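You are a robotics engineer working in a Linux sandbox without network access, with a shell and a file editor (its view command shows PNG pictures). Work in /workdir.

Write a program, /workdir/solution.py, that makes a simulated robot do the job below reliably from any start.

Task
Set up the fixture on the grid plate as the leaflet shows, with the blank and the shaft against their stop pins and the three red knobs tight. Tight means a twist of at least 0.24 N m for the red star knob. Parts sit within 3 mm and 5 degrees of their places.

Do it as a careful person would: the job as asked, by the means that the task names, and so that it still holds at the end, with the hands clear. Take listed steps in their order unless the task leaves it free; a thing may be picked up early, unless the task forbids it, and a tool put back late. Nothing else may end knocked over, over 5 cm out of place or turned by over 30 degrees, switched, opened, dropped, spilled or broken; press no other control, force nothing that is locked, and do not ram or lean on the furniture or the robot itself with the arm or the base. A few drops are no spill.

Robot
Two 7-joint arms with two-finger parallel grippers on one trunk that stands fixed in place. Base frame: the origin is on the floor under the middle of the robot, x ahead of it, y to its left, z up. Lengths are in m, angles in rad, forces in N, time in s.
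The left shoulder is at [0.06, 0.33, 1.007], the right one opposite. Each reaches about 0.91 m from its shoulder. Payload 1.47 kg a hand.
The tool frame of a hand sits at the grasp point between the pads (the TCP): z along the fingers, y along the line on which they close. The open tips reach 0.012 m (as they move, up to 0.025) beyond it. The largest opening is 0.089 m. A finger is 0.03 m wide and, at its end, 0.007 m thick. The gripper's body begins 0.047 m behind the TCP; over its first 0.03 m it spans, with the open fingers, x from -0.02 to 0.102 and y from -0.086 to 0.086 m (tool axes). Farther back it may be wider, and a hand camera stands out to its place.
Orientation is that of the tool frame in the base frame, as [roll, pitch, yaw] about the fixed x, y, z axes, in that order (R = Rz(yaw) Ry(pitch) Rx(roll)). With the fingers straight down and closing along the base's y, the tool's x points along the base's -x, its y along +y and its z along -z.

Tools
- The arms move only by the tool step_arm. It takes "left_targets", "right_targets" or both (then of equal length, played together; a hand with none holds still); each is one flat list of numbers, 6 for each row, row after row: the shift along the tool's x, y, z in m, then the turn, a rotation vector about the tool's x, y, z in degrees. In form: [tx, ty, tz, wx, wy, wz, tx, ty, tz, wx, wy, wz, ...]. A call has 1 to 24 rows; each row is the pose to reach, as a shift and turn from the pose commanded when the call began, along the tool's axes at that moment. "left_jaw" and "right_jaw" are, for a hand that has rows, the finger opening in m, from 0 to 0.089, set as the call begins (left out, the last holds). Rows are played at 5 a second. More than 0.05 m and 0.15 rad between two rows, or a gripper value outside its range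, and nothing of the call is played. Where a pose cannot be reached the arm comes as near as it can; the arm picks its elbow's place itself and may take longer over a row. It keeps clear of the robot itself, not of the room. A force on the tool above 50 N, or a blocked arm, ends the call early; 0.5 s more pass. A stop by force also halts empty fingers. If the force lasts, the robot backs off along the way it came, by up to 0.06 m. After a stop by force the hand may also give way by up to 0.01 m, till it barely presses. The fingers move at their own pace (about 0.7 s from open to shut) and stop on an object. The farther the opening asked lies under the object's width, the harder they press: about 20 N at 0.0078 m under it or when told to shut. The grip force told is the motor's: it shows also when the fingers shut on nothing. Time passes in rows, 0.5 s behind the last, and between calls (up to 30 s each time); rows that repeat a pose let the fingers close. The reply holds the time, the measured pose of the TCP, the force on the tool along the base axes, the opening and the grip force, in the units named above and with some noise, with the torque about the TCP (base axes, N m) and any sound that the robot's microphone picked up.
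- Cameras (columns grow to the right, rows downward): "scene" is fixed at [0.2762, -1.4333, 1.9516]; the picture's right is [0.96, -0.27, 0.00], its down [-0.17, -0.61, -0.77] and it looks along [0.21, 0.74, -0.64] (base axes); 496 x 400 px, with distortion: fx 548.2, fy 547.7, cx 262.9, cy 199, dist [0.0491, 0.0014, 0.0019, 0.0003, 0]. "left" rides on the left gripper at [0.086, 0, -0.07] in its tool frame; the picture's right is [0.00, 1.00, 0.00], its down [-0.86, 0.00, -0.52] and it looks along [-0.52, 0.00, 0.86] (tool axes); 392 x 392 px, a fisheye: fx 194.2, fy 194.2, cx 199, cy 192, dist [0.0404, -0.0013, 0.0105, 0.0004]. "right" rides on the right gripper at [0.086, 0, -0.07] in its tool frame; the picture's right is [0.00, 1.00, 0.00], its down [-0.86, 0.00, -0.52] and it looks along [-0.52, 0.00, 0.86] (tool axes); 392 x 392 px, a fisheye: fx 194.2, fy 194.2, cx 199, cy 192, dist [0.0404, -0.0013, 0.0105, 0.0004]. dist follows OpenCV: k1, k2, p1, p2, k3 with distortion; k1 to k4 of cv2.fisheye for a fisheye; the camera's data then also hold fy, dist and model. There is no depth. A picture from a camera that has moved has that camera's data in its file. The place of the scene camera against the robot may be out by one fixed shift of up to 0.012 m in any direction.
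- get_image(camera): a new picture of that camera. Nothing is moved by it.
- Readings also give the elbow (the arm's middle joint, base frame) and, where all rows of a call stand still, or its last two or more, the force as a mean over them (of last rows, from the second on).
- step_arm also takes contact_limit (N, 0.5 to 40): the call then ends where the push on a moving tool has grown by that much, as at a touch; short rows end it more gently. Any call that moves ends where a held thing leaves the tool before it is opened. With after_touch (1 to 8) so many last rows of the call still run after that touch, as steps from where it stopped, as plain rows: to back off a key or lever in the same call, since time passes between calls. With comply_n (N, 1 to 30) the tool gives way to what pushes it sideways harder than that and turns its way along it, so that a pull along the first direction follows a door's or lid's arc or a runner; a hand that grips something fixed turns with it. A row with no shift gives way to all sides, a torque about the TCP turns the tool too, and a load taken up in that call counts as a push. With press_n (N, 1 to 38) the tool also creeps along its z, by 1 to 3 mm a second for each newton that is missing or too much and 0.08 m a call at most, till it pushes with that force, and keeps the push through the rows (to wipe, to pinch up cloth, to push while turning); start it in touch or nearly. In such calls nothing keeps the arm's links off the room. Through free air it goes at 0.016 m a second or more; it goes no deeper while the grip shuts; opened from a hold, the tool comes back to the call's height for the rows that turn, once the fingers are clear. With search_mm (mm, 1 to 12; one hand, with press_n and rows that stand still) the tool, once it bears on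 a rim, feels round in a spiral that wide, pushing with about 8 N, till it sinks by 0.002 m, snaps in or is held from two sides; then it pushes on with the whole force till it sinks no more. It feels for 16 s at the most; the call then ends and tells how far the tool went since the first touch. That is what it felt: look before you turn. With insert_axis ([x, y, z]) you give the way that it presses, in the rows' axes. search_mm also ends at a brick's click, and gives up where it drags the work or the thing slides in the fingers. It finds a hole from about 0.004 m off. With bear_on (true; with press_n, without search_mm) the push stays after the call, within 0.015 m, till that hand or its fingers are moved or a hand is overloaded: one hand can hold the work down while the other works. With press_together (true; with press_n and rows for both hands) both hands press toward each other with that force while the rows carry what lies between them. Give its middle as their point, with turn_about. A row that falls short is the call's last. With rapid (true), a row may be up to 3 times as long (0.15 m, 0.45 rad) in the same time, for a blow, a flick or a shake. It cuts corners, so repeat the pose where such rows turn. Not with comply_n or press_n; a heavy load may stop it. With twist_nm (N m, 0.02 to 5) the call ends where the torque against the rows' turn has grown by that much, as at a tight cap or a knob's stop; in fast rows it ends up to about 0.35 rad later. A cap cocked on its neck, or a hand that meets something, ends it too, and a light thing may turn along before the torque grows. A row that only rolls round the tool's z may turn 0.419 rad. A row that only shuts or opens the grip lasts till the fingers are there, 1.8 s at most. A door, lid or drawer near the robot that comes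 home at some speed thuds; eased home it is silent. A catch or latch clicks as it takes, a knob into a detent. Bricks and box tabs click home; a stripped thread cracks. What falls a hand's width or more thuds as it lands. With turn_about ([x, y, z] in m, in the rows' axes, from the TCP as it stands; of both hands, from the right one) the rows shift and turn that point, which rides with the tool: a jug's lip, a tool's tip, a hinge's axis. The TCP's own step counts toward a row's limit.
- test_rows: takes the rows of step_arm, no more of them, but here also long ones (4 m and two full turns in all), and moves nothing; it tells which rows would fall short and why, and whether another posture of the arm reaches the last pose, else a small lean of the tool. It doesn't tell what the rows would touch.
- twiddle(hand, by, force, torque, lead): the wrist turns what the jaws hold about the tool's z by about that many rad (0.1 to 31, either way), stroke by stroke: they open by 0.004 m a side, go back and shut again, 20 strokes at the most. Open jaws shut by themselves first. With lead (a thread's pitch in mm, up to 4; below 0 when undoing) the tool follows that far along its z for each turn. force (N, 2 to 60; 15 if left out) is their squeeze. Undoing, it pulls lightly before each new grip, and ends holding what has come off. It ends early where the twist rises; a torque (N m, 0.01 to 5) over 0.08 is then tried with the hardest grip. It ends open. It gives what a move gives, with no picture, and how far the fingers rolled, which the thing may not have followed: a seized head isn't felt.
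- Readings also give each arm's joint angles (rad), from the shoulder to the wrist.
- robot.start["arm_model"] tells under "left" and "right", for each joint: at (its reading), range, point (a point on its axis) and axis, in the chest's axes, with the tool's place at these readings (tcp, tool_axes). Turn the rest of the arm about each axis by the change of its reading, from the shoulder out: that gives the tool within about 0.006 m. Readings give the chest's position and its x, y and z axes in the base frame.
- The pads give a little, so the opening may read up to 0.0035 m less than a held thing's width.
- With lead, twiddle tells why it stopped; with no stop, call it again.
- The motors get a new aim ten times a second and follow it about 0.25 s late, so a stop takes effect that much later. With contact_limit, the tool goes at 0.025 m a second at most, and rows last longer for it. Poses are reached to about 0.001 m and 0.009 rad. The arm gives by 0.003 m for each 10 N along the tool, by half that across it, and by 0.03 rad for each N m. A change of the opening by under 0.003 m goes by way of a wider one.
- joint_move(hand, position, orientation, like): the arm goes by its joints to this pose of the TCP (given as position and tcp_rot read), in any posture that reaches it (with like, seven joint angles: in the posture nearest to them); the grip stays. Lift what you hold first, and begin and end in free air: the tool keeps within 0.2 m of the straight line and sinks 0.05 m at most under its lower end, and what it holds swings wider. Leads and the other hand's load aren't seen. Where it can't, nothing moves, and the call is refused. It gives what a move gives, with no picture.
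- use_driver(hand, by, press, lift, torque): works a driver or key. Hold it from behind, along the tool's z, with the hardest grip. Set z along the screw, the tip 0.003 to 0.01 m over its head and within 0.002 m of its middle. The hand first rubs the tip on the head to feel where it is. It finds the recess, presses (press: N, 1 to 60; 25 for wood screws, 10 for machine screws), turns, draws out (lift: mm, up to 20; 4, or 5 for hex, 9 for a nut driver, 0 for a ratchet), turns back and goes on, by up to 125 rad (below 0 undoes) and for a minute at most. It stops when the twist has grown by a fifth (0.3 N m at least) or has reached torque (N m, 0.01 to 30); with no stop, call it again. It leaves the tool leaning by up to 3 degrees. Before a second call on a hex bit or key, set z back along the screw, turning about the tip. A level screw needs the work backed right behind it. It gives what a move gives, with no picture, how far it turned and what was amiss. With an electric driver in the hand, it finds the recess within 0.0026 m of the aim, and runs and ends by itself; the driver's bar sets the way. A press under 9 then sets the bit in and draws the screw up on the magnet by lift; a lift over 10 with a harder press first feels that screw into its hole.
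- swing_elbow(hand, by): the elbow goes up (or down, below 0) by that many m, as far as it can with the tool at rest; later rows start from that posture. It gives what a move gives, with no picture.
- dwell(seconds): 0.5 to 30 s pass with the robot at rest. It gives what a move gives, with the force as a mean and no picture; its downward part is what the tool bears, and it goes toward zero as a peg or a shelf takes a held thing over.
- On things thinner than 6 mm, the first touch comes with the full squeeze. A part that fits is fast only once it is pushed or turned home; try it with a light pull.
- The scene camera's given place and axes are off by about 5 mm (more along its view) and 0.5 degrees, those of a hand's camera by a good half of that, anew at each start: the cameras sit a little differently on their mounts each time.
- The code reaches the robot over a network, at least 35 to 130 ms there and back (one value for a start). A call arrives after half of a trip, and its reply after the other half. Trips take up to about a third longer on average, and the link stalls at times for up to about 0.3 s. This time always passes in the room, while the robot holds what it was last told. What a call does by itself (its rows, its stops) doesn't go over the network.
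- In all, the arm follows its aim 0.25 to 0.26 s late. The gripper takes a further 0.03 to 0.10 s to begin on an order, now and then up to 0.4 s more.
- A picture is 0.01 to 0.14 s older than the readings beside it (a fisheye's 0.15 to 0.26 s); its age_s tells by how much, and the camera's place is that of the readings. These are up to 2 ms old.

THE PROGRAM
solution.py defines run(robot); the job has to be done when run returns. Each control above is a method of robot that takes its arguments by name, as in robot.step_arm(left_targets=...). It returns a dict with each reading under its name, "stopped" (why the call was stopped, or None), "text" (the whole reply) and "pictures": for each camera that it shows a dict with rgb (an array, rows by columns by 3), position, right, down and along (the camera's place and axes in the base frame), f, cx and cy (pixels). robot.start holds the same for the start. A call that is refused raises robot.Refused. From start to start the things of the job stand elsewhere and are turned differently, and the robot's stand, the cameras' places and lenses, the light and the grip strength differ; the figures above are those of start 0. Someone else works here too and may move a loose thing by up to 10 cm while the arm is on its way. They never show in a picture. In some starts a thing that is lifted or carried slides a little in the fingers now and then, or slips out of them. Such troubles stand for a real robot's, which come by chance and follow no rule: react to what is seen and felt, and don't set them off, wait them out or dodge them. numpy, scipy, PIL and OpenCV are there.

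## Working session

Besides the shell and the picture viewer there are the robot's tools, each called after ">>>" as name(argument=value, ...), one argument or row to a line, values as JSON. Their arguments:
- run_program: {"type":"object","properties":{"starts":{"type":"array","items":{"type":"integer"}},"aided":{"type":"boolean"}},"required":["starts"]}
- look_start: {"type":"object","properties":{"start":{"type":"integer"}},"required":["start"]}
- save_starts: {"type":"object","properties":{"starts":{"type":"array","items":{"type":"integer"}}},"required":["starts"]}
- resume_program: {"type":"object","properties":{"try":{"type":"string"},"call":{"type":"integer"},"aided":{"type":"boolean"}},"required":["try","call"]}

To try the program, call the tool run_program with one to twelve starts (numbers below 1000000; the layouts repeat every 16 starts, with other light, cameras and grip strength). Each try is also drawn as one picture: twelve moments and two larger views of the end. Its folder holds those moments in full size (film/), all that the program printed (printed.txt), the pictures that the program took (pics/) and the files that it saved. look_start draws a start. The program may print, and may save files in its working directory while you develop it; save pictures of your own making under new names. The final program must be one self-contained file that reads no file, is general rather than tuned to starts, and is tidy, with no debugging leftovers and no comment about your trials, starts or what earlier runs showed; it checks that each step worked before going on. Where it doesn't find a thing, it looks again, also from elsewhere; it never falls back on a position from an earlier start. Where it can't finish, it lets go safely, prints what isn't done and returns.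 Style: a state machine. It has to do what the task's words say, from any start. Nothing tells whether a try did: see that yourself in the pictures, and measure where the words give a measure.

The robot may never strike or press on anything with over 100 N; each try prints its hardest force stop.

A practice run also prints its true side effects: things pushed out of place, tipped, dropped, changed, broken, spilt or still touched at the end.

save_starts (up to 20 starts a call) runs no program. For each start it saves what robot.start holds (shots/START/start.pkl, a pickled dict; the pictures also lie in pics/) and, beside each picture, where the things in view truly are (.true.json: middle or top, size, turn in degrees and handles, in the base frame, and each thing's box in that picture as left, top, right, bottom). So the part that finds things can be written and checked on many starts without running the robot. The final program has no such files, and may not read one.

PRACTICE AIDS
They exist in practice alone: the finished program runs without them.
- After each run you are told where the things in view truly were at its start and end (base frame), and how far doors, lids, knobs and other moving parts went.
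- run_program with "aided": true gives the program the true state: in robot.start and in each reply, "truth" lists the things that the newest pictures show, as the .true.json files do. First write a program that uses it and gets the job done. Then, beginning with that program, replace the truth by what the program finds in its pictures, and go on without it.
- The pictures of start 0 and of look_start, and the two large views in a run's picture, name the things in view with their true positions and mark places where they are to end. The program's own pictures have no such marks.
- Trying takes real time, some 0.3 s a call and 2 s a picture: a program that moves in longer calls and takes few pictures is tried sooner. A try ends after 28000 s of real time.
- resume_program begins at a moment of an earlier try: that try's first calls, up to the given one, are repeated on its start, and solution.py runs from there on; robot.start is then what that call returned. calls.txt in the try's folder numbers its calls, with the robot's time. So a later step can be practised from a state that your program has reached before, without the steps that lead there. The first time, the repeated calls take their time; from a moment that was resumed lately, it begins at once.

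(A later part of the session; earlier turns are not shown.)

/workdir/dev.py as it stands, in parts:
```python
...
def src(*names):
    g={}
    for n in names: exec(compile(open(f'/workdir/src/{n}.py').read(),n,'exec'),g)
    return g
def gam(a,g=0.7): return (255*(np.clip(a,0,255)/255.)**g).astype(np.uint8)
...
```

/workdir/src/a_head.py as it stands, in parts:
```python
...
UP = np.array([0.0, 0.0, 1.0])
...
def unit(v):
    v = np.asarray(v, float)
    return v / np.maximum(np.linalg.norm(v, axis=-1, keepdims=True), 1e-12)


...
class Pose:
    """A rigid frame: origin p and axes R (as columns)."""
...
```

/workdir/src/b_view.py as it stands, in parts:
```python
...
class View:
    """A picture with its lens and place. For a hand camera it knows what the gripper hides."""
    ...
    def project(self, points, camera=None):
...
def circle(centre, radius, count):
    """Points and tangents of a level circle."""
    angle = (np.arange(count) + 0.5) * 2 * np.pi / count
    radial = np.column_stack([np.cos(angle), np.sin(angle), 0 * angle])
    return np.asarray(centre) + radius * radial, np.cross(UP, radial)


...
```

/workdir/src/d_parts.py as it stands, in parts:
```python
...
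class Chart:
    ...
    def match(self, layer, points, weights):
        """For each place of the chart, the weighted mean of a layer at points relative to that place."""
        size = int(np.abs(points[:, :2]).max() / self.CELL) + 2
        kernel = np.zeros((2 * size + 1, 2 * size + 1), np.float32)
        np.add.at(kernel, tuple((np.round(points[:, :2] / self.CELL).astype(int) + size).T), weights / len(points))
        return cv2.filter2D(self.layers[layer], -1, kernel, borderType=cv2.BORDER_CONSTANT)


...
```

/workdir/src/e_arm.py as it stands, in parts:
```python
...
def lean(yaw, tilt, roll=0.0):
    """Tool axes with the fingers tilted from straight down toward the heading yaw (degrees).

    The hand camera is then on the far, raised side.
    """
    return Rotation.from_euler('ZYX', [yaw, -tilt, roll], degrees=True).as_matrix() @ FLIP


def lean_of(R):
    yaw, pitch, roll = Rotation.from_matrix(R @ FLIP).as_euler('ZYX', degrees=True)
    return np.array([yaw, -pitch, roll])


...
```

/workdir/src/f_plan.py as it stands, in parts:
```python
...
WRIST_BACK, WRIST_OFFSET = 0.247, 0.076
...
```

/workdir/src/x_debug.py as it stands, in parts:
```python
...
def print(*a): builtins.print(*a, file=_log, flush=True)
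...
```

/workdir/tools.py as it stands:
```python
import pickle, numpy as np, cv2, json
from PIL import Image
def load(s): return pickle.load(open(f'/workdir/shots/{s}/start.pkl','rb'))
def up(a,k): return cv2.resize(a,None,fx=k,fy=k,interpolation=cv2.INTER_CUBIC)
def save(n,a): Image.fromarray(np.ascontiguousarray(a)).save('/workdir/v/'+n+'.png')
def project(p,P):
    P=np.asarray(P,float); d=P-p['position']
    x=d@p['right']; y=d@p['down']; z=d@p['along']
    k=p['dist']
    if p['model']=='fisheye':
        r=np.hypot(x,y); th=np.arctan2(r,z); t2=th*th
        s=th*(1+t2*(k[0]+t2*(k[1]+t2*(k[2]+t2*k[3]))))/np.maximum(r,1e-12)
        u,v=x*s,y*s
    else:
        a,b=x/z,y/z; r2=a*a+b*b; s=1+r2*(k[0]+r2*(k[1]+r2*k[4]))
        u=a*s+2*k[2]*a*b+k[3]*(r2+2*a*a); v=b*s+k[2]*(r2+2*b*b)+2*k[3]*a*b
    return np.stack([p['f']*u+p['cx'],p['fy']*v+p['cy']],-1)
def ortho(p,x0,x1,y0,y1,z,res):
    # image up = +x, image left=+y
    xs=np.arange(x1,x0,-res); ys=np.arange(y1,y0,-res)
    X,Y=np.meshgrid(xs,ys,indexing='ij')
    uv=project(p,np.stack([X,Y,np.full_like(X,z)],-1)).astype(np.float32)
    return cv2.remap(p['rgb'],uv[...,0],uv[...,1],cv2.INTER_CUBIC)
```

```bash
cd /workdir; grep -n "STOP" runs/022_start1/log.txt | sed -n '/^119/,/^129/p' | cut -c1-200 | head; sed -n '1196,1198p;1226,1228p;1256,1258p;1286,1288p' runs/022_start1/log.txt | grep '#' | cut -c1-170; echo; sed -n 2585,2604p runs/022_start2/log.txt | cut -c1-230; ls runs/022_start1 runs/022_start1/film; python3 -c "
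from PIL import Image; import glob
print([Image.open(f).size for f in glob.glob('/workdir/runs/022_start1/film/*')][:3])"
```

```text
1195:  #852 1349.0 step r n7 [0.559, -0.0957, 0.7691] [77.9, 66.0, -0.1] F[0.1, -0.2, 2.3] T[-0.07, 0.02, -0.06] o0.0255 g0.2 q[-0.4, 0.7, 0.6, 2.1, 1.5, 0.7, -2.7] {'contact_limit': 5} STOP 6: touch 
1225:  #867 1380.3 step r n7 [0.558, -0.096, 0.7683] [77.5, 65.6, 0.2] F[-1.4, -0.3, 1.6] T[-0.08, -0.04, -0.01] o0.0254 g0.0 q[-0.7, 0.9, 0.9, 2.1, 1.3, 0.5, -2.6] {'contact_limit': 5} STOP 7: touch 
1255:  #882 1411.6 step r n7 [0.5578, -0.0958, 0.7687] [77.8, 65.9, 0.1] F[-0.1, -0.2, 0.4] T[-0.05, -0.03, -0.05] o0.0258 g0.1 q[-0.9, 1.2, 1.1, 2.2, 0.6, 0.2, -2.2] {'contact_limit': 5} STOP 6: touc
1285:  #897 1443.4 step r n7 [0.5583, -0.0947, 0.7691] [77.4, 66.0, 0.4] F[-0.1, 0.1, 0.4] T[-0.03, 0.0, -0.01] o0.0259 g0.0 q[-1.0, 1.4, 1.1, 2.2, -0.0, 0.1, -1.8] {'contact_limit': 5} STOP 7: touch 
1440:  #987 1587.6 step l n8 [0.8004, 0.0106, 0.8178] [0.2, 39.9, -0.3] F[-0.7, -0.1, -2.5] T[-0.02, 0.02, -0.01] o0.0181 g26.9 q[0.9, 1.2, -0.8, 1.1, 0.6, 0.4, 0.3] {'contact_limit': 7} STOP 5: touch
1442:  #988 1590.5 step l n3 [0.7999, 0.0098, 0.8083] [0.2, 41.2, 0.0] F[0.5, -0.2, 0.7] T[0.01, 0.0, 0.01] o0.0181 g26.6 q[0.9, 1.2, -0.8, 1.1, 0.6, 0.4, 0.3] {'press_n': 10, 'search_mm': 4, 'insert_
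3188:  #2335 3608.8 step r n10 [0.7173, 0.0045, 0.8092] [0.1, 35.1, 0.3] F[-0.5, -0.2, -3.2] T[-0.01, -0.07, -0.02] o0.056 g26.6 q[0.9, 0.9, -0.5, 1.5, -0.0, 0.3, 0.7] {'contact_limit': 4} STOP 7: tou
3549:  #2602 4057.1 step r n6 [0.5585, -0.0871, 0.7866] [75.4, 35.1, -0.6] F[-0.6, -0.7, 0.1] T[-0.03, 0.01, 0.03] o0.0243 g26.8 q[0.1, 0.5, 0.3, 2.1, 1.1, 0.4, -1.9] {'contact_limit': 5} STOP 3: touc
3904:  #2873 4506.9 step r n11 [0.5578, -0.086, 0.7717] [74.8, 34.6, -0.1] F[0.3, 0.0, -0.5] T[-0.04, 0.01, 0.02] o0.024 g26.8 q[0.1, 0.5, 0.3, 2.1, 1.1, 0.4, -2.0] {'contact_limit': 2.5} STOP 5: touc
4252:  #3138 4962.1 step r n11 [0.5586, -0.0866, 0.7716] [75.1, 34.9, -0.1] F[-0.3, -0.4, -1.3] T[-0.06, -0.03, 0.04] o0.0239 g27.0 q[0.1, 0.5, 0.3, 2.1, 1.1, 0.4, -2.0] {'contact_limit': 2.5} STOP 5:
  #853 1350.1 step r n2 [0.559, -0.0957, 0.7691] [77.9, 66.1, 0.0] F[0.5, 1.3, 1.0] T[-0.11, 0.02, -0.02] o0.0255 g0.0 q[-0.4, 0.7, 0.6, 2.1, 1.5, 0.7, -2.7] {'right_jaw'
  #868 1381.3 step r n2 [0.558, -0.096, 0.7684] [77.5, 65.7, 0.2] F[0.6, 0.1, 1.3] T[-0.05, 0.05, -0.02] o0.0254 g0.0 q[-0.7, 0.9, 0.9, 2.1, 1.3, 0.5, -2.6] {'right_jaw':
  #883 1412.6 step r n2 [0.5579, -0.0958, 0.7688] [77.8, 66.0, 0.1] F[0.0, 0.8, 1.3] T[-0.1, 0.01, -0.01] o0.0258 g0.2 q[-0.9, 1.2, 1.1, 2.2, 0.6, 0.2, -2.2] {'right_jaw'

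  #2044 3001.4 step l n7 [0.8208, 0.4213, 0.8785] [6.6, 30.0, 0.1] F[0.2, 0.1, 0.7] T[-0.01, 0.01, -0.01] o0.0887 g0.1 q[-0.1, 0.8, -0.0, 1.3, 0.0, 0.5, -0.0] {'left_jaw': 0.089}  
  #2045 pic 815 left
maybe [0.7272 0.3856 0.784 ] 0.34 [0.24 0.49 0.  ]
FOUND heel post 0 [ 0.5616 -0.0798  0.7693] 0 4 0.71
truth - seen [-1.9  1.2 47.5] tilt 0 4 yaw -146.0 0.0
offset heel post [-67.4293 -91.6859 -16.7413] 0.0 3.8
== choose the heel post at row -3, column 3
== plan the heel post at row -3, column 3
plan 0.01 insert left [-40.   4.  -1.] [-20.  -0.   0.] 0.018 [ 0.5626 -0.0811  0.7453] [0.6303 0.0104 0.762 ]
== approach the heel post at row -3, column 3
  #2046 3007.8 step l n19 [0.5639, -0.0801, 0.88] [-39.9, 3.8, -0.6] F[-0.1, 0.4, -0.3] T[0.02, 0.02, -0.02] o0.0477 g0.0 q[0.5, 0.7, 0.3, 1.4, -0.2, 1.0, 0.1] {'left_jaw': 0.048}  
  #2047 3009.8 step l n7 [0.5607, -0.0788, 0.8379] [-39.9, 3.8, -0.6] F[-0.3, -0.3, -0.5] T[0.01, 0.0, -0.01] o0.0477 g0.1 q[0.5, 0.7, 0.2, 1.5, -0.2, 0.9, 0.1]   
  #2048 pic 816 left
refit [-1.4869  0.505   0.    ] 0.0 0.44 0.46
== pick the heel post at row -3, column 3
  #2049 3011.2 step l n3 [0.5603, -0.0789, 0.8227] [-39.9, 3.8, -0.6] F[-0.1, 0.3, -0.8] T[0.0, -0.01, -0.02] o0.0274 g0.1 q[0.5, 0.7, 0.2, 1.5, -0.2, 0.9, 0.1] {'left_jaw': 0.028}  
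  #2050 3013.4 step l n7 [0.5603, -0.0805, 0.794] [-40.3, 3.8, -1.1] F[-0.6, 0.5, -0.2] T[-0.03, -0.03, -0.03] o0.0274 g0.1 q[0.5, 0.8, 0.2, 1.5, -0.2, 0.8, 0.1] {'contact_limit': 5} STOP 6: touch 
Trouble with the heel post at row -3, column 3: the fingers met something on the way down.
== recover the heel post at row -3, column 3
  #2051 3014.4 step l n2 [0.5604, -0.0805, 0.794] [-40.3, 3.8, -1.1] F[-0.5, -0.3, -0.4] T[0.0, 0.0, -0.01] o0.0274 g0.0 q[0.5, 0.8, 0.2, 1.5, -0.2, 0.8, 0.1] {'left_jaw': 0.0274}  
runs/022_start1:
calls.txt
film
film.png
log.txt
pics
pics00.pkl
pics01.pkl
pics02.pkl
pics03.pkl
pics04.pkl
pics05.pkl
pics06.pkl
pics07.pkl
pics08.pkl
pics09.pkl
pics10.pkl
pics11.pkl
pics12.pkl
pics13.pkl
pics14.pkl
pics15.pkl
pics16.pkl
pics17.pkl
pics18.pkl
pics19.pkl
pics20.pkl
pics21.pkl
pics22.pkl
pics23.pkl
pics24.pkl
pics25.pkl
pics26.pkl
pics27.pkl
pics28.pkl
printed.txt
solution.py

runs/022_start1/film:
00_0s.png
01_119s.png
02_303s.png
03_715s.png
04_1085s.png
05_1662s.png
06_2523s.png
07_3106s.png
08_3824s.png
09_4701s.png
10_5779s.png
11_6757s.png
[(640, 400), (640, 400), (640, 400)]
```

```bash
cd /workdir; grep -n "pic " runs/022_start1/log.txt | awk -F: '$1>1170 && $1<1200'; cat sheet.py; cat > q.py <<'E'
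from dev import *
g=src('a_head','b_view','c_plate','d_parts'); globals().update(g)
import pickle,glob
def some(run,idx):
    out={}
    for c in sorted(set(i//50 for i in idx)):
        f=open(f'/workdir/runs/{run}/pics{c:02d}.pkl','rb'); k=50*c
        while True:
            try: p=pickle.load(f)
            except EOFError: break
            if k in idx: out[k]=p
            k+=1
    return [out[i] for i in idx]
if __name__=='__main__':
    P=some(sys.argv[1],list(map(int,sys.argv[2:])))
    save('a',np.hstack([up(gam(p['rgb']),2) for p in P]))
    for t in P[-1]['truth'] or []: print(t['name'],t['centre'],t.get('tilt'),t['yaw'])
E
```

```text
1173:  #841 pic 290 right
1175:  #843 pic 291 right
1177:  #845 pic 292 right
1179:  #847 pic 293 right
1191:  #850 pic 294 right
import sys
from dev import *
run=sys.argv[1]; P=pics(run)
if len(sys.argv)==2: print([(i,p['tag']) for i,p in enumerate(P)]); sys.exit()
crop=sys.argv[2]; idx=[int(a) for a in sys.argv[3:]]
f={'full':lambda a:a,'mid':lambda a:up(a[70:300,85:315],2),'near':lambda a:up(a[130:290,120:280],3)}[crop]
ims=[f(gam(P[i]['rgb'],0.65)).copy() for i in idx]
for im,i in zip(ims,idx): cv2.putText(im,f"{i} {P[i]['tag']}",(4,14),0,0.5,(255,255,0),1)
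n=min(4,len(ims))
while len(ims)%n: ims.append(ims[0]*0)
save('a',np.vstack([np.hstack(ims[k:k+n]) for k in range(0,len(ims),n)]))
```

```bash
cd /workdir; python3 q.py 022_start1 291 293 294
```

```text
red-banded rest pad [0.75, 0.01, 0.762] 0 -88.0
red-banded rest pad [0.69, 0.01, 0.762] 0 -88.0
red-banded rest pad [0.72, -0.02, 0.762] 0 -57.0
blue-banded stop pin [0.81, -0.11, 0.77] 0 -160.0
blue-banded stop pin [0.563, -0.075, 0.748] 90 169.0
blue-banded stop pin [0.627, 0.374, 0.768] 0 -74.0
blue-banded stop pin [0.642, 0.325, 0.768] 0 -74.0
yellow-banded heel post [0.656, 0.276, 0.778] 0 -74.0
yellow-banded heel post [0.67, 0.227, 0.778] 0 -74.0
yellow-banded heel post [0.684, 0.178, 0.778] 0 -74.0
black vee block [0.697, 0.35, 0.768] 0 -74.0
black vee block [0.73, 0.235, 0.768] 0 -74.0
square aluminium blank [0.814, -0.283, 0.758] 0 -91.0
turned aluminium shaft [0.744, -0.516, 0.763] 0 -121.0
steel strap clamp [0.555, -0.204, 0.746] 0 -104.0
steel strap clamp [0.627, -0.319, 0.746] 0 -122.0
```

View /workdir/v/a.png

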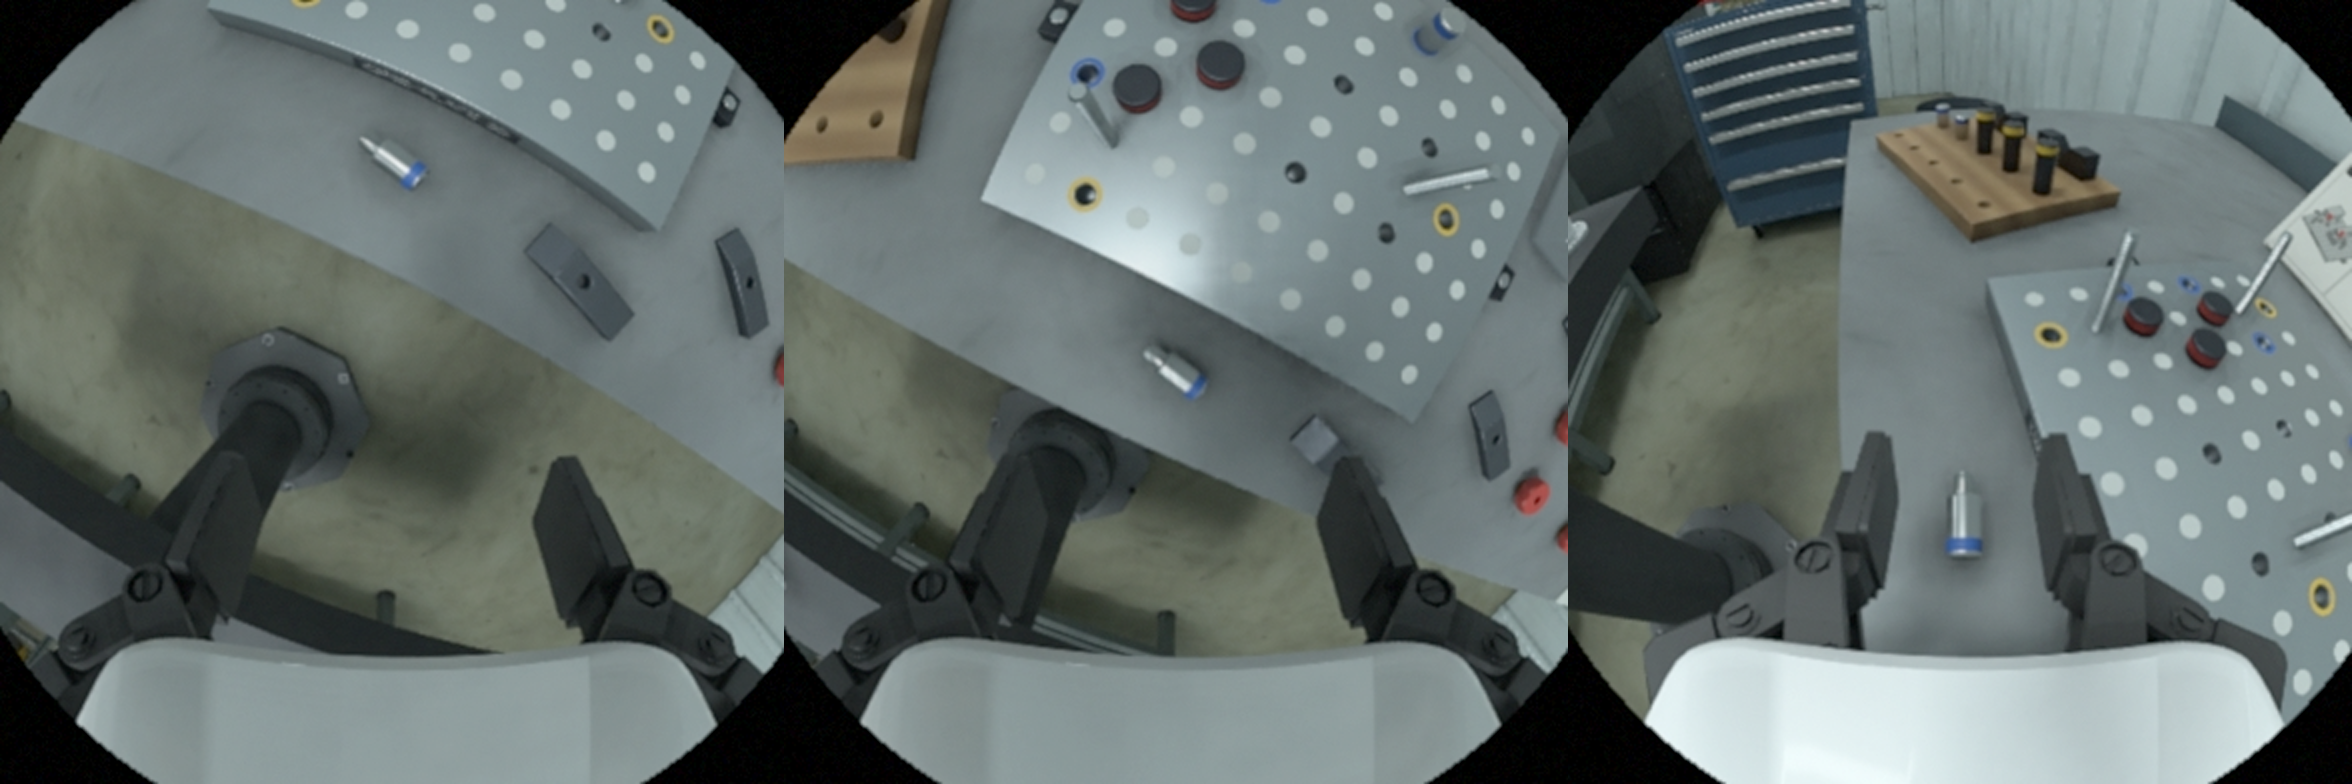

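```bash
cd /workdir; cat > t24.py <<'E'
from dev import *
g=src('a_head','b_view','c_plate','d_parts','e_arm','f_plan'); globals().update(g)
ims=[]
for s in (0,3):
  d=load(s); v=View(d['pictures']['scene'])
  for h in ('right',):
    T=Pose(d[h+'_position'],Rotation.from_euler('xyz',d[h+'_tcp_rot']).as_matrix())
    u=v.project(T((0,0,-0.1))).astype(int); k=8; r=45
    im=up(gam(d['pictures']['scene']['rgb'][max(u[1]-r,0):u[1]+r,u[0]-r:u[0]+r]),k).copy(); o=np.array([u[0]-r,max(u[1]-r,0)])
    ims.append(im.copy())
    for z in (0,-0.047,-0.077,-0.1,-0.15):
        for x in (0,-0.02,-0.04,-0.06):
            p=(v.project(T((x,0,z)))-o+0.5)*k; cv2.circle(im,tuple(p.astype(int)),2,(0,255,0),-1)
    ims.append(im); print(T.p,lean_of(T.R))
save('a',np.hstack([cv2.resize(i,(600,600)) for i in ims]))
E
python3 t24.py; ls runs/022_start1/pics | head -3; ls runs/022_start1/pics | wc -l
```

```text
[ 0.4308 -0.1698  1.068 ] [ 1.79976661e+02 -1.14591559e-01 -3.39565494e-02]
[ 0.4382 -0.1487  1.0579] [ 1.79976661e+02 -0.00000000e+00  2.33392301e-02]
000_left.json
000_left.png
000_right.json
2904
```

View /workdir/v/a.png

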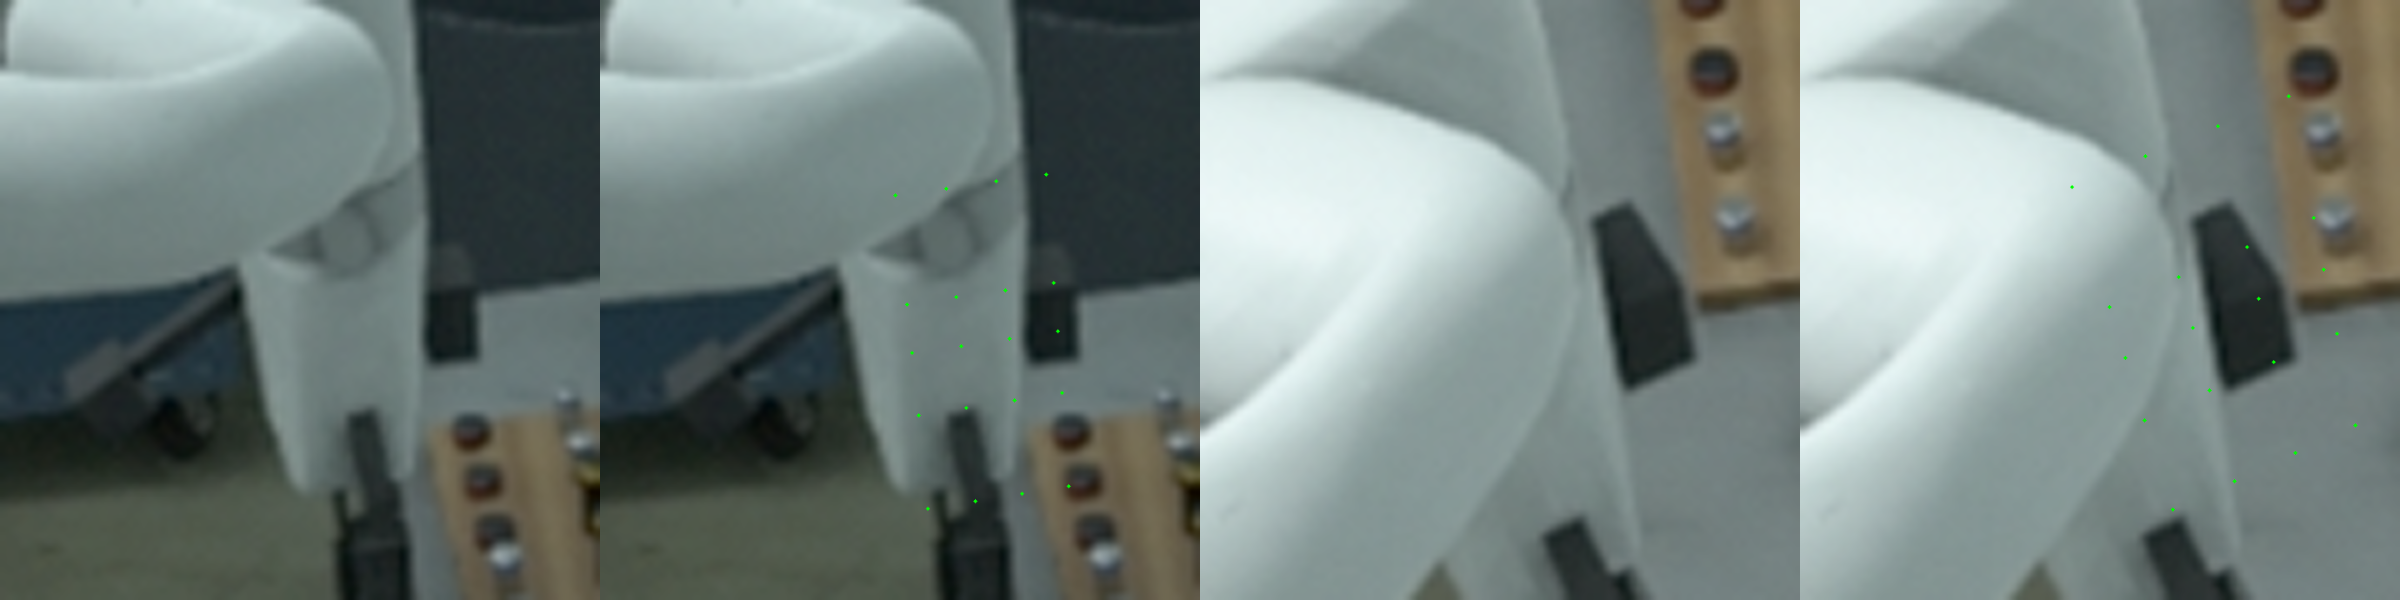

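```bash
cd /workdir; for r in runs/022*/log.txt; do grep -H "contact_limit': 5}" $r | grep -E "\[[-0-9.]+, (6[4-7]|5[4-6])\.[0-9], " | awk '{print substr($1,14,8),$5,$7,$8,$9,$10,$11,$12,$13,$14,$15,$16,$17,$18,$19, ($0~/STOP/?"STOP":"")}' ; done | cut -c1-130 | sort -k5,5 | awk '$5<"0.775"'
```

```text
t3/log.t r [0.5507, -0.0779, 0.7612] [-15.1, 66.0, 0.3] F[0.5, -0.1, -0.6] T[-0.03, 0.06, -0.02] o0.0859 
t10/log. l [0.5495, -0.0822, 0.7615] [15.3, 66.3, -0.1] F[-0.1, -0.4, 0.2] T[-0.02, -0.02, 0.0] o0.0861 
t6/log.t r [0.5555, -0.0958, 0.7641] [75.0, 66.1, -0.2] F[0.3, -0.1, -0.1] T[-0.04, 0.03, 0.03] o0.0277 
t10/log. l [0.5592, -0.0025, 0.7643] [-74.7, 65.8, 0.3] F[0.2, 0.2, 0.3] T[-0.02, -0.01, 0.02] o0.0258 
t10/log. r [0.7794, -0.2835, 0.7645] [49.6, 65.7, 0.4] F[1.0, -0.1, -0.6] T[-0.02, -0.01, 0.01] o0.0443 
t3/log.t r [0.5404, -0.0213, 0.7646] [-10.1, 65.9, 0.3] F[0.1, -0.8, 0.2] T[-0.02, -0.01, -0.02] o0.0334 
t1/log.t r [0.574, -0.3545, 0.7647] [39.8, 65.7, 0.4] F[0.2, 0.2, -0.7] T[-0.01, -0.01, -0.01] o0.0442 
t10/log. r [0.5561, -0.0929, 0.7651] [75.0, 65.9, 0.1] F[-0.6, -0.2, -0.6] T[-0.02, -0.01, -0.01] o0.0276 
t3/log.t r [0.563, 0.085, 0.7651] [79.9, 65.6, 0.1] F[0.1, 0.6, 0.0] T[-0.02, 0.03, 0.0] o0.0338 
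t6/log.t r [0.5425, -0.0737, 0.7654] [-15.6, 66.0, 0.7] F[0.7, -0.2, -0.4] T[-0.01, 0.03, 0.0] o0.0336 
t3/log.t l [0.5454, -0.0819, 0.7656] [-0.0, 65.9, 0.3] F[-0.5, 0.2, -0.8] T[-0.02, -0.04, 0.0] o0.0345 
t6/log.t r [0.6109, 0.1029, 0.7656] [-9.9, 65.9, -0.0] F[0.0, -1.1, -0.8] T[-0.01, -0.01, -0.01] o0.0339 
t1/log.t r [0.5417, -0.4741, 0.7657] [-59.8, 66.0, -0.1] F[-0.1, -0.3, -0.8] T[-0.02, -0.02, 0.0] o0.0441 
t3/log.t r [0.5435, -0.0733, 0.7657] [-15.0, 65.7, 0.1] F[-0.3, -0.3, -0.2] T[-0.01, 0.02, 0.02] o0.0335 
t3/log.t r [0.5555, -0.0936, 0.7657] [75.4, 66.0, -0.3] F[0.1, 0.4, -0.4] T[0.0, 0.0, -0.02] o0.044 
t1/log.t l [0.5458, -0.0791, 0.7661] [0.5, 66.2, -0.4] F[0.3, 0.7, 1.1] T[-0.03, -0.01, 0.02] o0.034 
t3/log.t r [0.5538, -0.0967, 0.7663] [75.4, 65.9, 0.1] F[0.0, 0.2, -0.2] T[0.02, 0.04, -0.06] o0.0264 
t6/log.t l [0.5433, -0.0802, 0.7663] [0.7, 65.8, -0.2] F[-0.2, 0.0, 0.2] T[0.01, 0.02, -0.01] o0.0342 
t3/log.t l [0.5456, -0.0799, 0.7664] [1.0, 66.2, -0.4] F[0.3, 2.0, 0.6] T[0.01, 0.0, -0.01] o0.034 
t1/log.t r [0.5426, -0.0737, 0.7665] [-19.5, 66.2, -0.4] F[-1.1, 0.1, 1.1] T[0.01, 0.0, 0.01] o0.0336 
t3/log.t r [0.5561, -0.0931, 0.7665] [75.4, 65.8, -0.0] F[0.0, 0.8, 0.8] T[0.0, -0.02, -0.01] o0.0445 
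t6/log.t r [0.5451, -0.0753, 0.7665] [-15.9, 66.2, 0.8] F[-0.1, 0.4, -0.6] T[-0.01, -0.01, -0.01] o0.0259 
t6/log.t l [0.5541, -0.0054, 0.7667] [-75.1, 65.7, 0.5] F[-0.5, -0.5, 0.0] T[0.0, 0.0, 0.01] o0.0257 
t1/log.t l [0.6472, 0.0945, 0.7668] [-27.7, 55.1, -0.3] F[0.3, 0.5, -0.2] T[0.0, 0.02, 0.05] o0.0203 
t3/log.t r [0.5692, -0.2473, 0.7668] [50.5, 65.9, -0.6] F[0.6, -0.1, 0.2] T[-0.02, 0.04, -0.01] o0.0442 
t10/log. l [0.5561, -0.0033, 0.7669] [-75.9, 66.0, 0.8] F[-0.6, 0.1, -0.2] T[0.0, -0.01, 0.02] o0.0221 
t3/log.t r [0.5337, -0.476, 0.766] [-60.7, 65.9, 1.0] F[0.1, -0.7, 0.6] T[0.01, 0.03, 0.01] o0.0442 
t6/log.t r [0.5454, -0.0741, 0.7673] [-15.5, 66.3, -0.1] F[-0.1, -0.2, -0.1] T[0.01, 0.03, 0.0] o0.026 
t10/log. r [0.5503, -0.0967, 0.767] [90.5, 66.1, -0.8] F[-0.2, 0.1, 0.4] T[0.0, 0.0, 0.0] o0.045 
t3/log.t r [0.5542, -0.0979, 0.767] [74.0, 65.7, 0.5] F[0.7, 0.3, -0.2] T[0.0, -0.01, 0.0] o0.0284 
t1/log.t r [0.558, -0.096, 0.7683] [77.5, 65.6, 0.2] F[-1.4, -0.3, 1.6] T[-0.08, -0.04, -0.01] o0.0254 STOP
t3/log.t r [0.5491, -0.0585, 0.7683] [-13.9, 66.1, 0.1] F[0.9, -0.7, -1.1] T[-0.01, 0.02, -0.04] o0.0438 
t1/log.t r [0.5578, -0.0958, 0.7687] [77.8, 65.9, 0.1] F[-0.1, -0.2, 0.4] T[-0.05, -0.03, -0.05] o0.0258 STOP
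t1/log.t r [0.5583, -0.0947, 0.7691] [77.4, 66.0, 0.4] F[-0.1, 0.1, 0.4] T[-0.03, 0.0, -0.01] o0.0259 STOP
t1/log.t r [0.559, -0.0957, 0.7691] [77.9, 66.0, -0.1] F[0.1, -0.2, 2.3] T[-0.07, 0.02, -0.06] o0.0255 STOP
t1/log.t l [0.5689, -0.0462, 0.7718] [-105.0, 55.2, -0.1] F[0.2, 0.3, -1.3] T[0.01, -0.02, 0.01] o0.01 
```

```bash
cd /workdir; for s in 1 2 3 6 9 10; do echo "--- $s"; grep -E "^DROP|^GIVE|^FOUND|slipped|^Trouble" runs/022_start$s/log.txt | grep -v ": drop" | awk '/^DROP/{printf "\n%s ", $0; n=0; next} /^FOUND/{n++; if(n==1) printf "-> %s", substr($0,7); else printf "."; next} /^GIVE/{printf " GIVEUP"; next} {sub(/.*: /,""); printf " [%s]", substr($0,1,22)}' | sed 's/DROP //; s/  */ /g' | cut -c1-210; echo; done
```

```text
--- 1

rest pad [0.6365 0.1729 0.8619] -> rest pad 2 [0.6592 0.2071 0.7671] 0 5 0.8.....
rest pad [0.585 0.3088 0.7932] -> rest pad 0 [0.5858 0.3086 0.768 ] 0 6 0.86
stop pin [0.6227 0.1951 0.862 ] -> stop pin 0 [0.6253 0.188 0.7859] 0 2 0.75
stop pin [0.7261 0.0452 0.8625] -> stop pin 1 [0.677 0.0764 0.7477] 163 0 0.63 [there is no way to tak].. [the fingers met someth]. [the fingers met someth]. [the fingers met someth]. [the fingers met someth] G
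stop pin [0.6327 0.358 0.8612] -> stop pin 0 [0.6331 0.3558 0.7858] 0 0 0.82
heel post [0.6834 0.1779 0.8202] -> heel post 0 [0.6833 0.178 0.7838] 0 0 0.93
heel post [0.6469 0.1005 0.8615] -> heel post 0 [0.6469 0.1005 0.7758] 0 0 0.95
vee block [0.696 0.35 0.8205] -> vee block 0 [0.6963 0.3498 0.7738] 16 0 0.89
shaft [ 0.7428 -0.515 0.8363] -> shaft 0 [ 0.9364 -0.0453 0.7548] 90 0 0.76 [there is no way to tak]. [there is no way to tak]. [there is no way to tak]. [there is no way to tak]. [there is no way to tak]. GIVE
blank [ 0.8138 -0.282 0.8499] -> blank 0 [ 0.8129 -0.2817 0.7578] 0 0 0.91 [it does not sit in its].. [it does not sit in its].. [it does not sit in its].. GIVEUP
strap clamp [ 0.7399 -0.3671 0.7745] -> strap clamp 0 [ 0.7405 -0.3677 0.7458] 65 0 0.79 [the fingers did not cl].
star knob [ 0.5943 -0.5393 0.8044] -> star knob 2 [ 0.5502 -0.4865 0.7468] 0 0 0.87..
star knob [ 0.6069 -0.4093 0.7761] -> star knob 2 [ 0.5858 -0.345 0.7468] 0 0 0.86..
star knob [ 0.6783 -0.4021 0.8636] -> star knob 0 [ 0.6394 -0.4914 0.7548] 0 0 0.91

--- 2

rest pad [0.6705 0.1432 0.864 ] -> rest pad 0 [0.7866 0.1925 0.7829] 0 10 0.68 [it found no way there;] [it is nowhere to be se] [it is nowhere to be se] [it is nowhere to be se] [it is nowhere to be se]. [the 
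rest pad [0.6251 0.2777 0.8632] -> rest pad 0 [0.6273 0.2698 0.778 ] 0 0 0.91
stop pin [0.6609 0.3451 0.794 ] -> stop pin 0 [0.6611 0.3458 0.774 ] 0 0 0.85
stop pin [0.6796 0.2992 0.7929] -> stop pin 0 [0.679 0.2984 0.774 ] 0 0 0.86
heel post [0.6655 0.0912 0.8608] -> heel post 1 [0.6287 0.0006 0.771 ] 74 0 0.82. [the fingers met someth]. [the fingers met someth]. [the fingers met someth]. [the fingers met someth]. [the fingers met someth]

--- 3

rest pad [0.688 0.1734 0.8608] -> rest pad 2 [0.5669 0.1032 0.7446] 0 0 0.8....
rest pad [0.6854 0.1781 0.8635] -> rest pad 2 [0.6735 0.0214 0.7666] 0 0 0.82......
stop pin [0.7486 0.0295 0.8593] -> stop pin 0 [0.7467 0.0286 0.7881] 0 0 0.86
stop pin [0.7171 0.2365 0.8634] -> stop pin 1 [0.7418 0.207 0.7681] 144 0 0.73..
heel post [0.7279 0.1859 0.8619] -> heel post 0 [0.7273 0.1866 0.7961] 0 0 0.85
heel post [ 0.6966 -0.0371 0.8599] -> heel post 1 [ 0.7019 -0.0777 0.7711] 91 0 0.83..
vee block [0.7421 0.1571 0.8619] -> vee block 1 [0.7994 0.1708 0.7501] -15 0 0.84..
strap clamp [ 0.6415 -0.156 0.8494] -> strap clamp 0 [ 0.6408 -0.1635 0.7681] 169 0 0.9
star knob [ 0.6016 -0.4425 0.8507] -> star knob 2 [ 0.5783 -0.2352 0.7471] 0 0 0.88...
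star knob [ 0.546 -0.4348 0.8635] -> star knob 2 [ 0.5416 -0.4891 0.7471] 0 0 0.86...
star knob [ 0.6603 -0.2358 0.8634] -> star knob 0 [ 0.8651 -0.4811 0.7551] 0 0 0.74 [the fingers did not cl]...

--- 6

rest pad [0.6271 0.2218 0.8639] -> rest pad 0 [0.6418 0.1988 0.7783] 0 0 0.84
rest pad [0.6427 0.1647 0.8623] -> rest pad 2 [0.6283 0.0986 0.7448] 0 0 0.85.....
rest pad [0.6845 0.029 0.8621] -> rest pad 1 [0.6897 0.0403 0.7731] -92 22 0.89..
stop pin [ 0.7808 -0.0611 0.8616] -> stop pin 1 [ 0.7623 -0.0468 0.7702] -54 0 0.82..
stop pin [0.6461 0.1687 0.8629] -> stop pin 1 [0.6245 0.1831 0.7682] -37 0 0.78..
stop pin [0.6272 0.3293 0.8634] -> stop pin 1 [0.6122 0.403 0.7482] 47 0 0.77..
heel post [0.7038 0.1936 0.8625] -> heel post 1 [0.7428 0.1544 0.7692] 137 0 0.7 [the fingers did not cl]....
shaft [ 0.8123 -0.4898 0.8371] -> shaft 0 [ 0.8129 -0.4913 0.7633] 173 0 0.97
star knob [ 0.6816 -0.2787 0.864 ] -> star knob 0 [ 0.7724 -0.3375 0.7553] 0 0 0.94

--- 9

rest pad [0.7233 0.0609 0.8644] -> rest pad 2 [0.7473 0.0104 0.7665] 0 0 0.87 [the fingers met someth]. [the fingers met someth]. [the fingers met someth]. [the fingers met someth]. [the fingers met someth]. GI
rest pad [0.5995 0.2133 0.8625] -> rest pad 0 [0.6031 0.2022 0.7797] 2 11 0.84...
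stop pin [0.6338 0.3135 0.8628] -> stop pin 0 [0.6349 0.3037 0.786 ] 0 0 0.85
heel post [0.6808 0.131 0.8617] -> heel post 0 [0.6822 0.1229 0.796 ] 0 0 0.92
shaft [ 0.8234 -0.5147 0.8506] -> shaft 0 [ 0.8249 -0.5148 0.763 ] 17 0 0.94
blank [ 0.8451 -0.3395 0.8358] -> blank 0 [ 0.847 -0.3445 0.758 ] 13 0 0.96 [it met something on th]. [it met something on th]. [it met something on th]. [it met something on th]. [it met something on th]. GIVE
strap clamp [ 0.5775 -0.2561 0.807 ] -> strap clamp 0 [ 0.5828 -0.2554 0.746 ] 98 0 0.81 [it does not sit in its]. [the force on the tool ] [the force on the tool ] GIVEUP

--- 10

rest pad [0.6174 0.3551 0.8625] -> rest pad 0 [0.6224 0.3504 0.7779] 0 0 0.88
rest pad [0.6484 0.2589 0.7935] -> rest pad 0 [0.6484 0.2588 0.7675] 0 9 0.91.
rest pad [0.6446 0.2499 0.8635] -> rest pad 0 [0.6483 0.2379 0.7779] 0 0 0.89 [it slipped out of the ]..
stop pin [ 0.8013 -0.0933 0.8605] -> stop pin 1 [ 0.7992 -0.0872 0.7698] -63 0 0.86.. [it slipped out of the ]. [the fingers do not hol].
stop pin [0.692 0.3103 0.8599] -> stop pin 0 [0.691 0.3031 0.7859] 0 0 0.84
heel post [0.7309 0.0801 0.8619] -> heel post 1 [0.7704 0.1697 0.7688] 93 0 0.81..
heel post [0.7164 0.2261 0.8214] -> heel post 0 [0.718 0.2254 0.7839] 0 0 0.95
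vee block [0.7784 0.2356 0.8615] -> vee block 1 [0.7317 0.2619 0.7699] 17 0 0.92.. [the fingers do not hol].
shaft [ 0.7604 -0.5154 0.8498] -> shaft 0 [0.9432 0.0153 0.7549] 84 0 0.78 [there is no way to tak]. [there is no way to tak]. [there is no way to tak]. [there is no way to tak]. GIVEUP [it slipped out of the ]
star knob [ 0.5702 -0.5461 0.7777] -> star knob 0 [ 0.5681 -0.5463 0.7549] 0 0 0.92
star knob [ 0.7735 -0.3145 0.7752] -> star knob 2 [ 0.7876 -0.2702 0.7469] 0 0 0.93.. [it is not tight.].
```

```bash
cd /workdir; grep -n "WOUND" runs/02[12]*/log.txt | cut -c1-120 | awk -F: '{print $1}' | uniq -c; cat > t25.py <<'E'
from dev import *
import re,glob
g=src('a_head','b_view','c_plate','d_parts','e_arm','f_plan'); globals().update(g)
rows=[]
for f in glob.glob('runs/02[12]*/log.txt'):
    for l in open(f):
        m=re.match(r'  #\d+ \S+ step ([lr]) n\d+ (\[.*?\]) (\[.*?\]) .*q(\[.*?\]) \{.contact_limit',l)
        if m: rows.append((m[1],eval(m[2]),eval(m[3]),eval(m[4])))
def est(side,tool):
    sh=np.array([0.06,0.33*side,1.007]); z=tool.R[:,2]
    w=tool.p-WRIST_BACK*z-sh
    out=unit(w*[1,1,0]); a=np.cross(UP,out)
    w=w-WRIST_OFFSET*unit(out-z*(out@z))
    d=np.linalg.norm(w); 
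    pitch=np.arctan2(-w[2],np.hypot(*w[:2]))+np.arccos(np.clip((d*d+0.364**2-0.297**2)/(2*d*0.364),-1,1))
    down=-out*np.sin(pitch)-UP*np.cos(pitch)
    return np.degrees(np.arcsin(z@down)),np.degrees(np.arcsin(z@a))
out=[]
for h,p,l,q in rows:
    out.append((*est(1 if h=='left' else (1 if h=='l' else -1),Pose(p,lean(*l))),l[1],np.degrees(q[4]),np.degrees(q[5]),np.degrees(q[2])))
out=np.array(out); 
for lo in range(-50,60,10):
  for s0,s1 in ((0,12),(12,30),(30,90)):
    k=(out[:,0]>=lo)&(out[:,0]<lo+10)&(abs(out[:,1])>=s0)&(abs(out[:,1])<s1)
    if k.any(): print(lo,s0,k.sum(),'tilt',out[k,2].min().round(),out[k,2].max().round(),'q5',np.abs(out[k,3]).max().round(),np.median(np.abs(out[k,3])).round(),'q6',out[k,4].min().round(),np.median(out[k,4]).round(),'q3',np.abs(out[k,5]).max().round())
E
python3 t25.py; grep -n "found no way there" runs/022_start2/log.txt | head -2
```

```text
      1 runs/022_start1/log.txt
      2 runs/022_start2/log.txt
      1 runs/022_start3/log.txt
-40 0 1 tilt 55.0 55.0 q5 11.0 11.0 q6 -46.0 -46.0 q3 46.0
-30 0 3 tilt 40.0 55.0 q5 40.0 29.0 q6 -46.0 -46.0 q3 63.0
-20 0 5 tilt 40.0 40.0 q5 23.0 23.0 q6 -34.0 -29.0 q3 29.0
-20 30 19 tilt 66.0 66.0 q5 120.0 109.0 q6 6.0 52.0 q3 63.0
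-10 0 22 tilt 35.0 45.0 q5 46.0 11.0 q6 -23.0 -17.0 q3 29.0
-10 12 2 tilt 38.0 55.0 q5 52.0 32.0 q6 -29.0 -20.0 q3 63.0
-10 30 16 tilt 66.0 66.0 q5 97.0 89.0 q6 6.0 40.0 q3 69.0
0 0 36 tilt 30.0 45.0 q5 23.0 6.0 q6 -11.0 -6.0 q3 23.0
0 12 11 tilt 35.0 55.0 q5 57.0 46.0 q6 -6.0 0.0 q3 46.0
0 30 18 tilt 45.0 66.0 q5 92.0 46.0 q6 6.0 23.0 q3 74.0
10 0 34 tilt 20.0 45.0 q5 23.0 6.0 q6 -0.0 6.0 q3 17.0
10 12 21 tilt 35.0 45.0 q5 63.0 23.0 q6 6.0 11.0 q3 46.0
10 30 10 tilt 35.0 70.0 q5 74.0 63.0 q6 17.0 23.0 q3 40.0
20 0 63 tilt 15.0 45.0 q5 57.0 11.0 q6 11.0 17.0 q3 46.0
20 12 126 tilt 35.0 45.0 q5 46.0 11.0 q6 11.0 17.0 q3 52.0
20 30 33 tilt 35.0 66.0 q5 63.0 17.0 q6 17.0 29.0 q3 63.0
30 0 40 tilt 8.0 35.0 q5 46.0 6.0 q6 17.0 23.0 q3 34.0
30 12 98 tilt -24.0 40.0 q5 63.0 11.0 q6 23.0 29.0 q3 40.0
30 30 16 tilt 35.0 45.0 q5 40.0 6.0 q6 34.0 40.0 q3 52.0
40 0 94 tilt -0.0 30.0 q5 29.0 6.0 q6 29.0 34.0 q3 34.0
40 12 27 tilt 15.0 32.0 q5 29.0 6.0 q6 29.0 34.0 q3 52.0
40 30 51 tilt 35.0 42.0 q5 52.0 17.0 q6 40.0 52.0 q3 69.0
50 0 108 tilt -0.0 25.0 q5 29.0 6.0 q6 34.0 40.0 q3 23.0
50 12 24 tilt 14.0 35.0 q5 23.0 11.0 q6 46.0 52.0 q3 34.0
50 30 3 tilt 30.0 35.0 q5 6.0 6.0 q6 52.0 57.0 q3 40.0
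353:Trouble with the rest pad at row 0, column 2: it found no way there; nothing moved.
```

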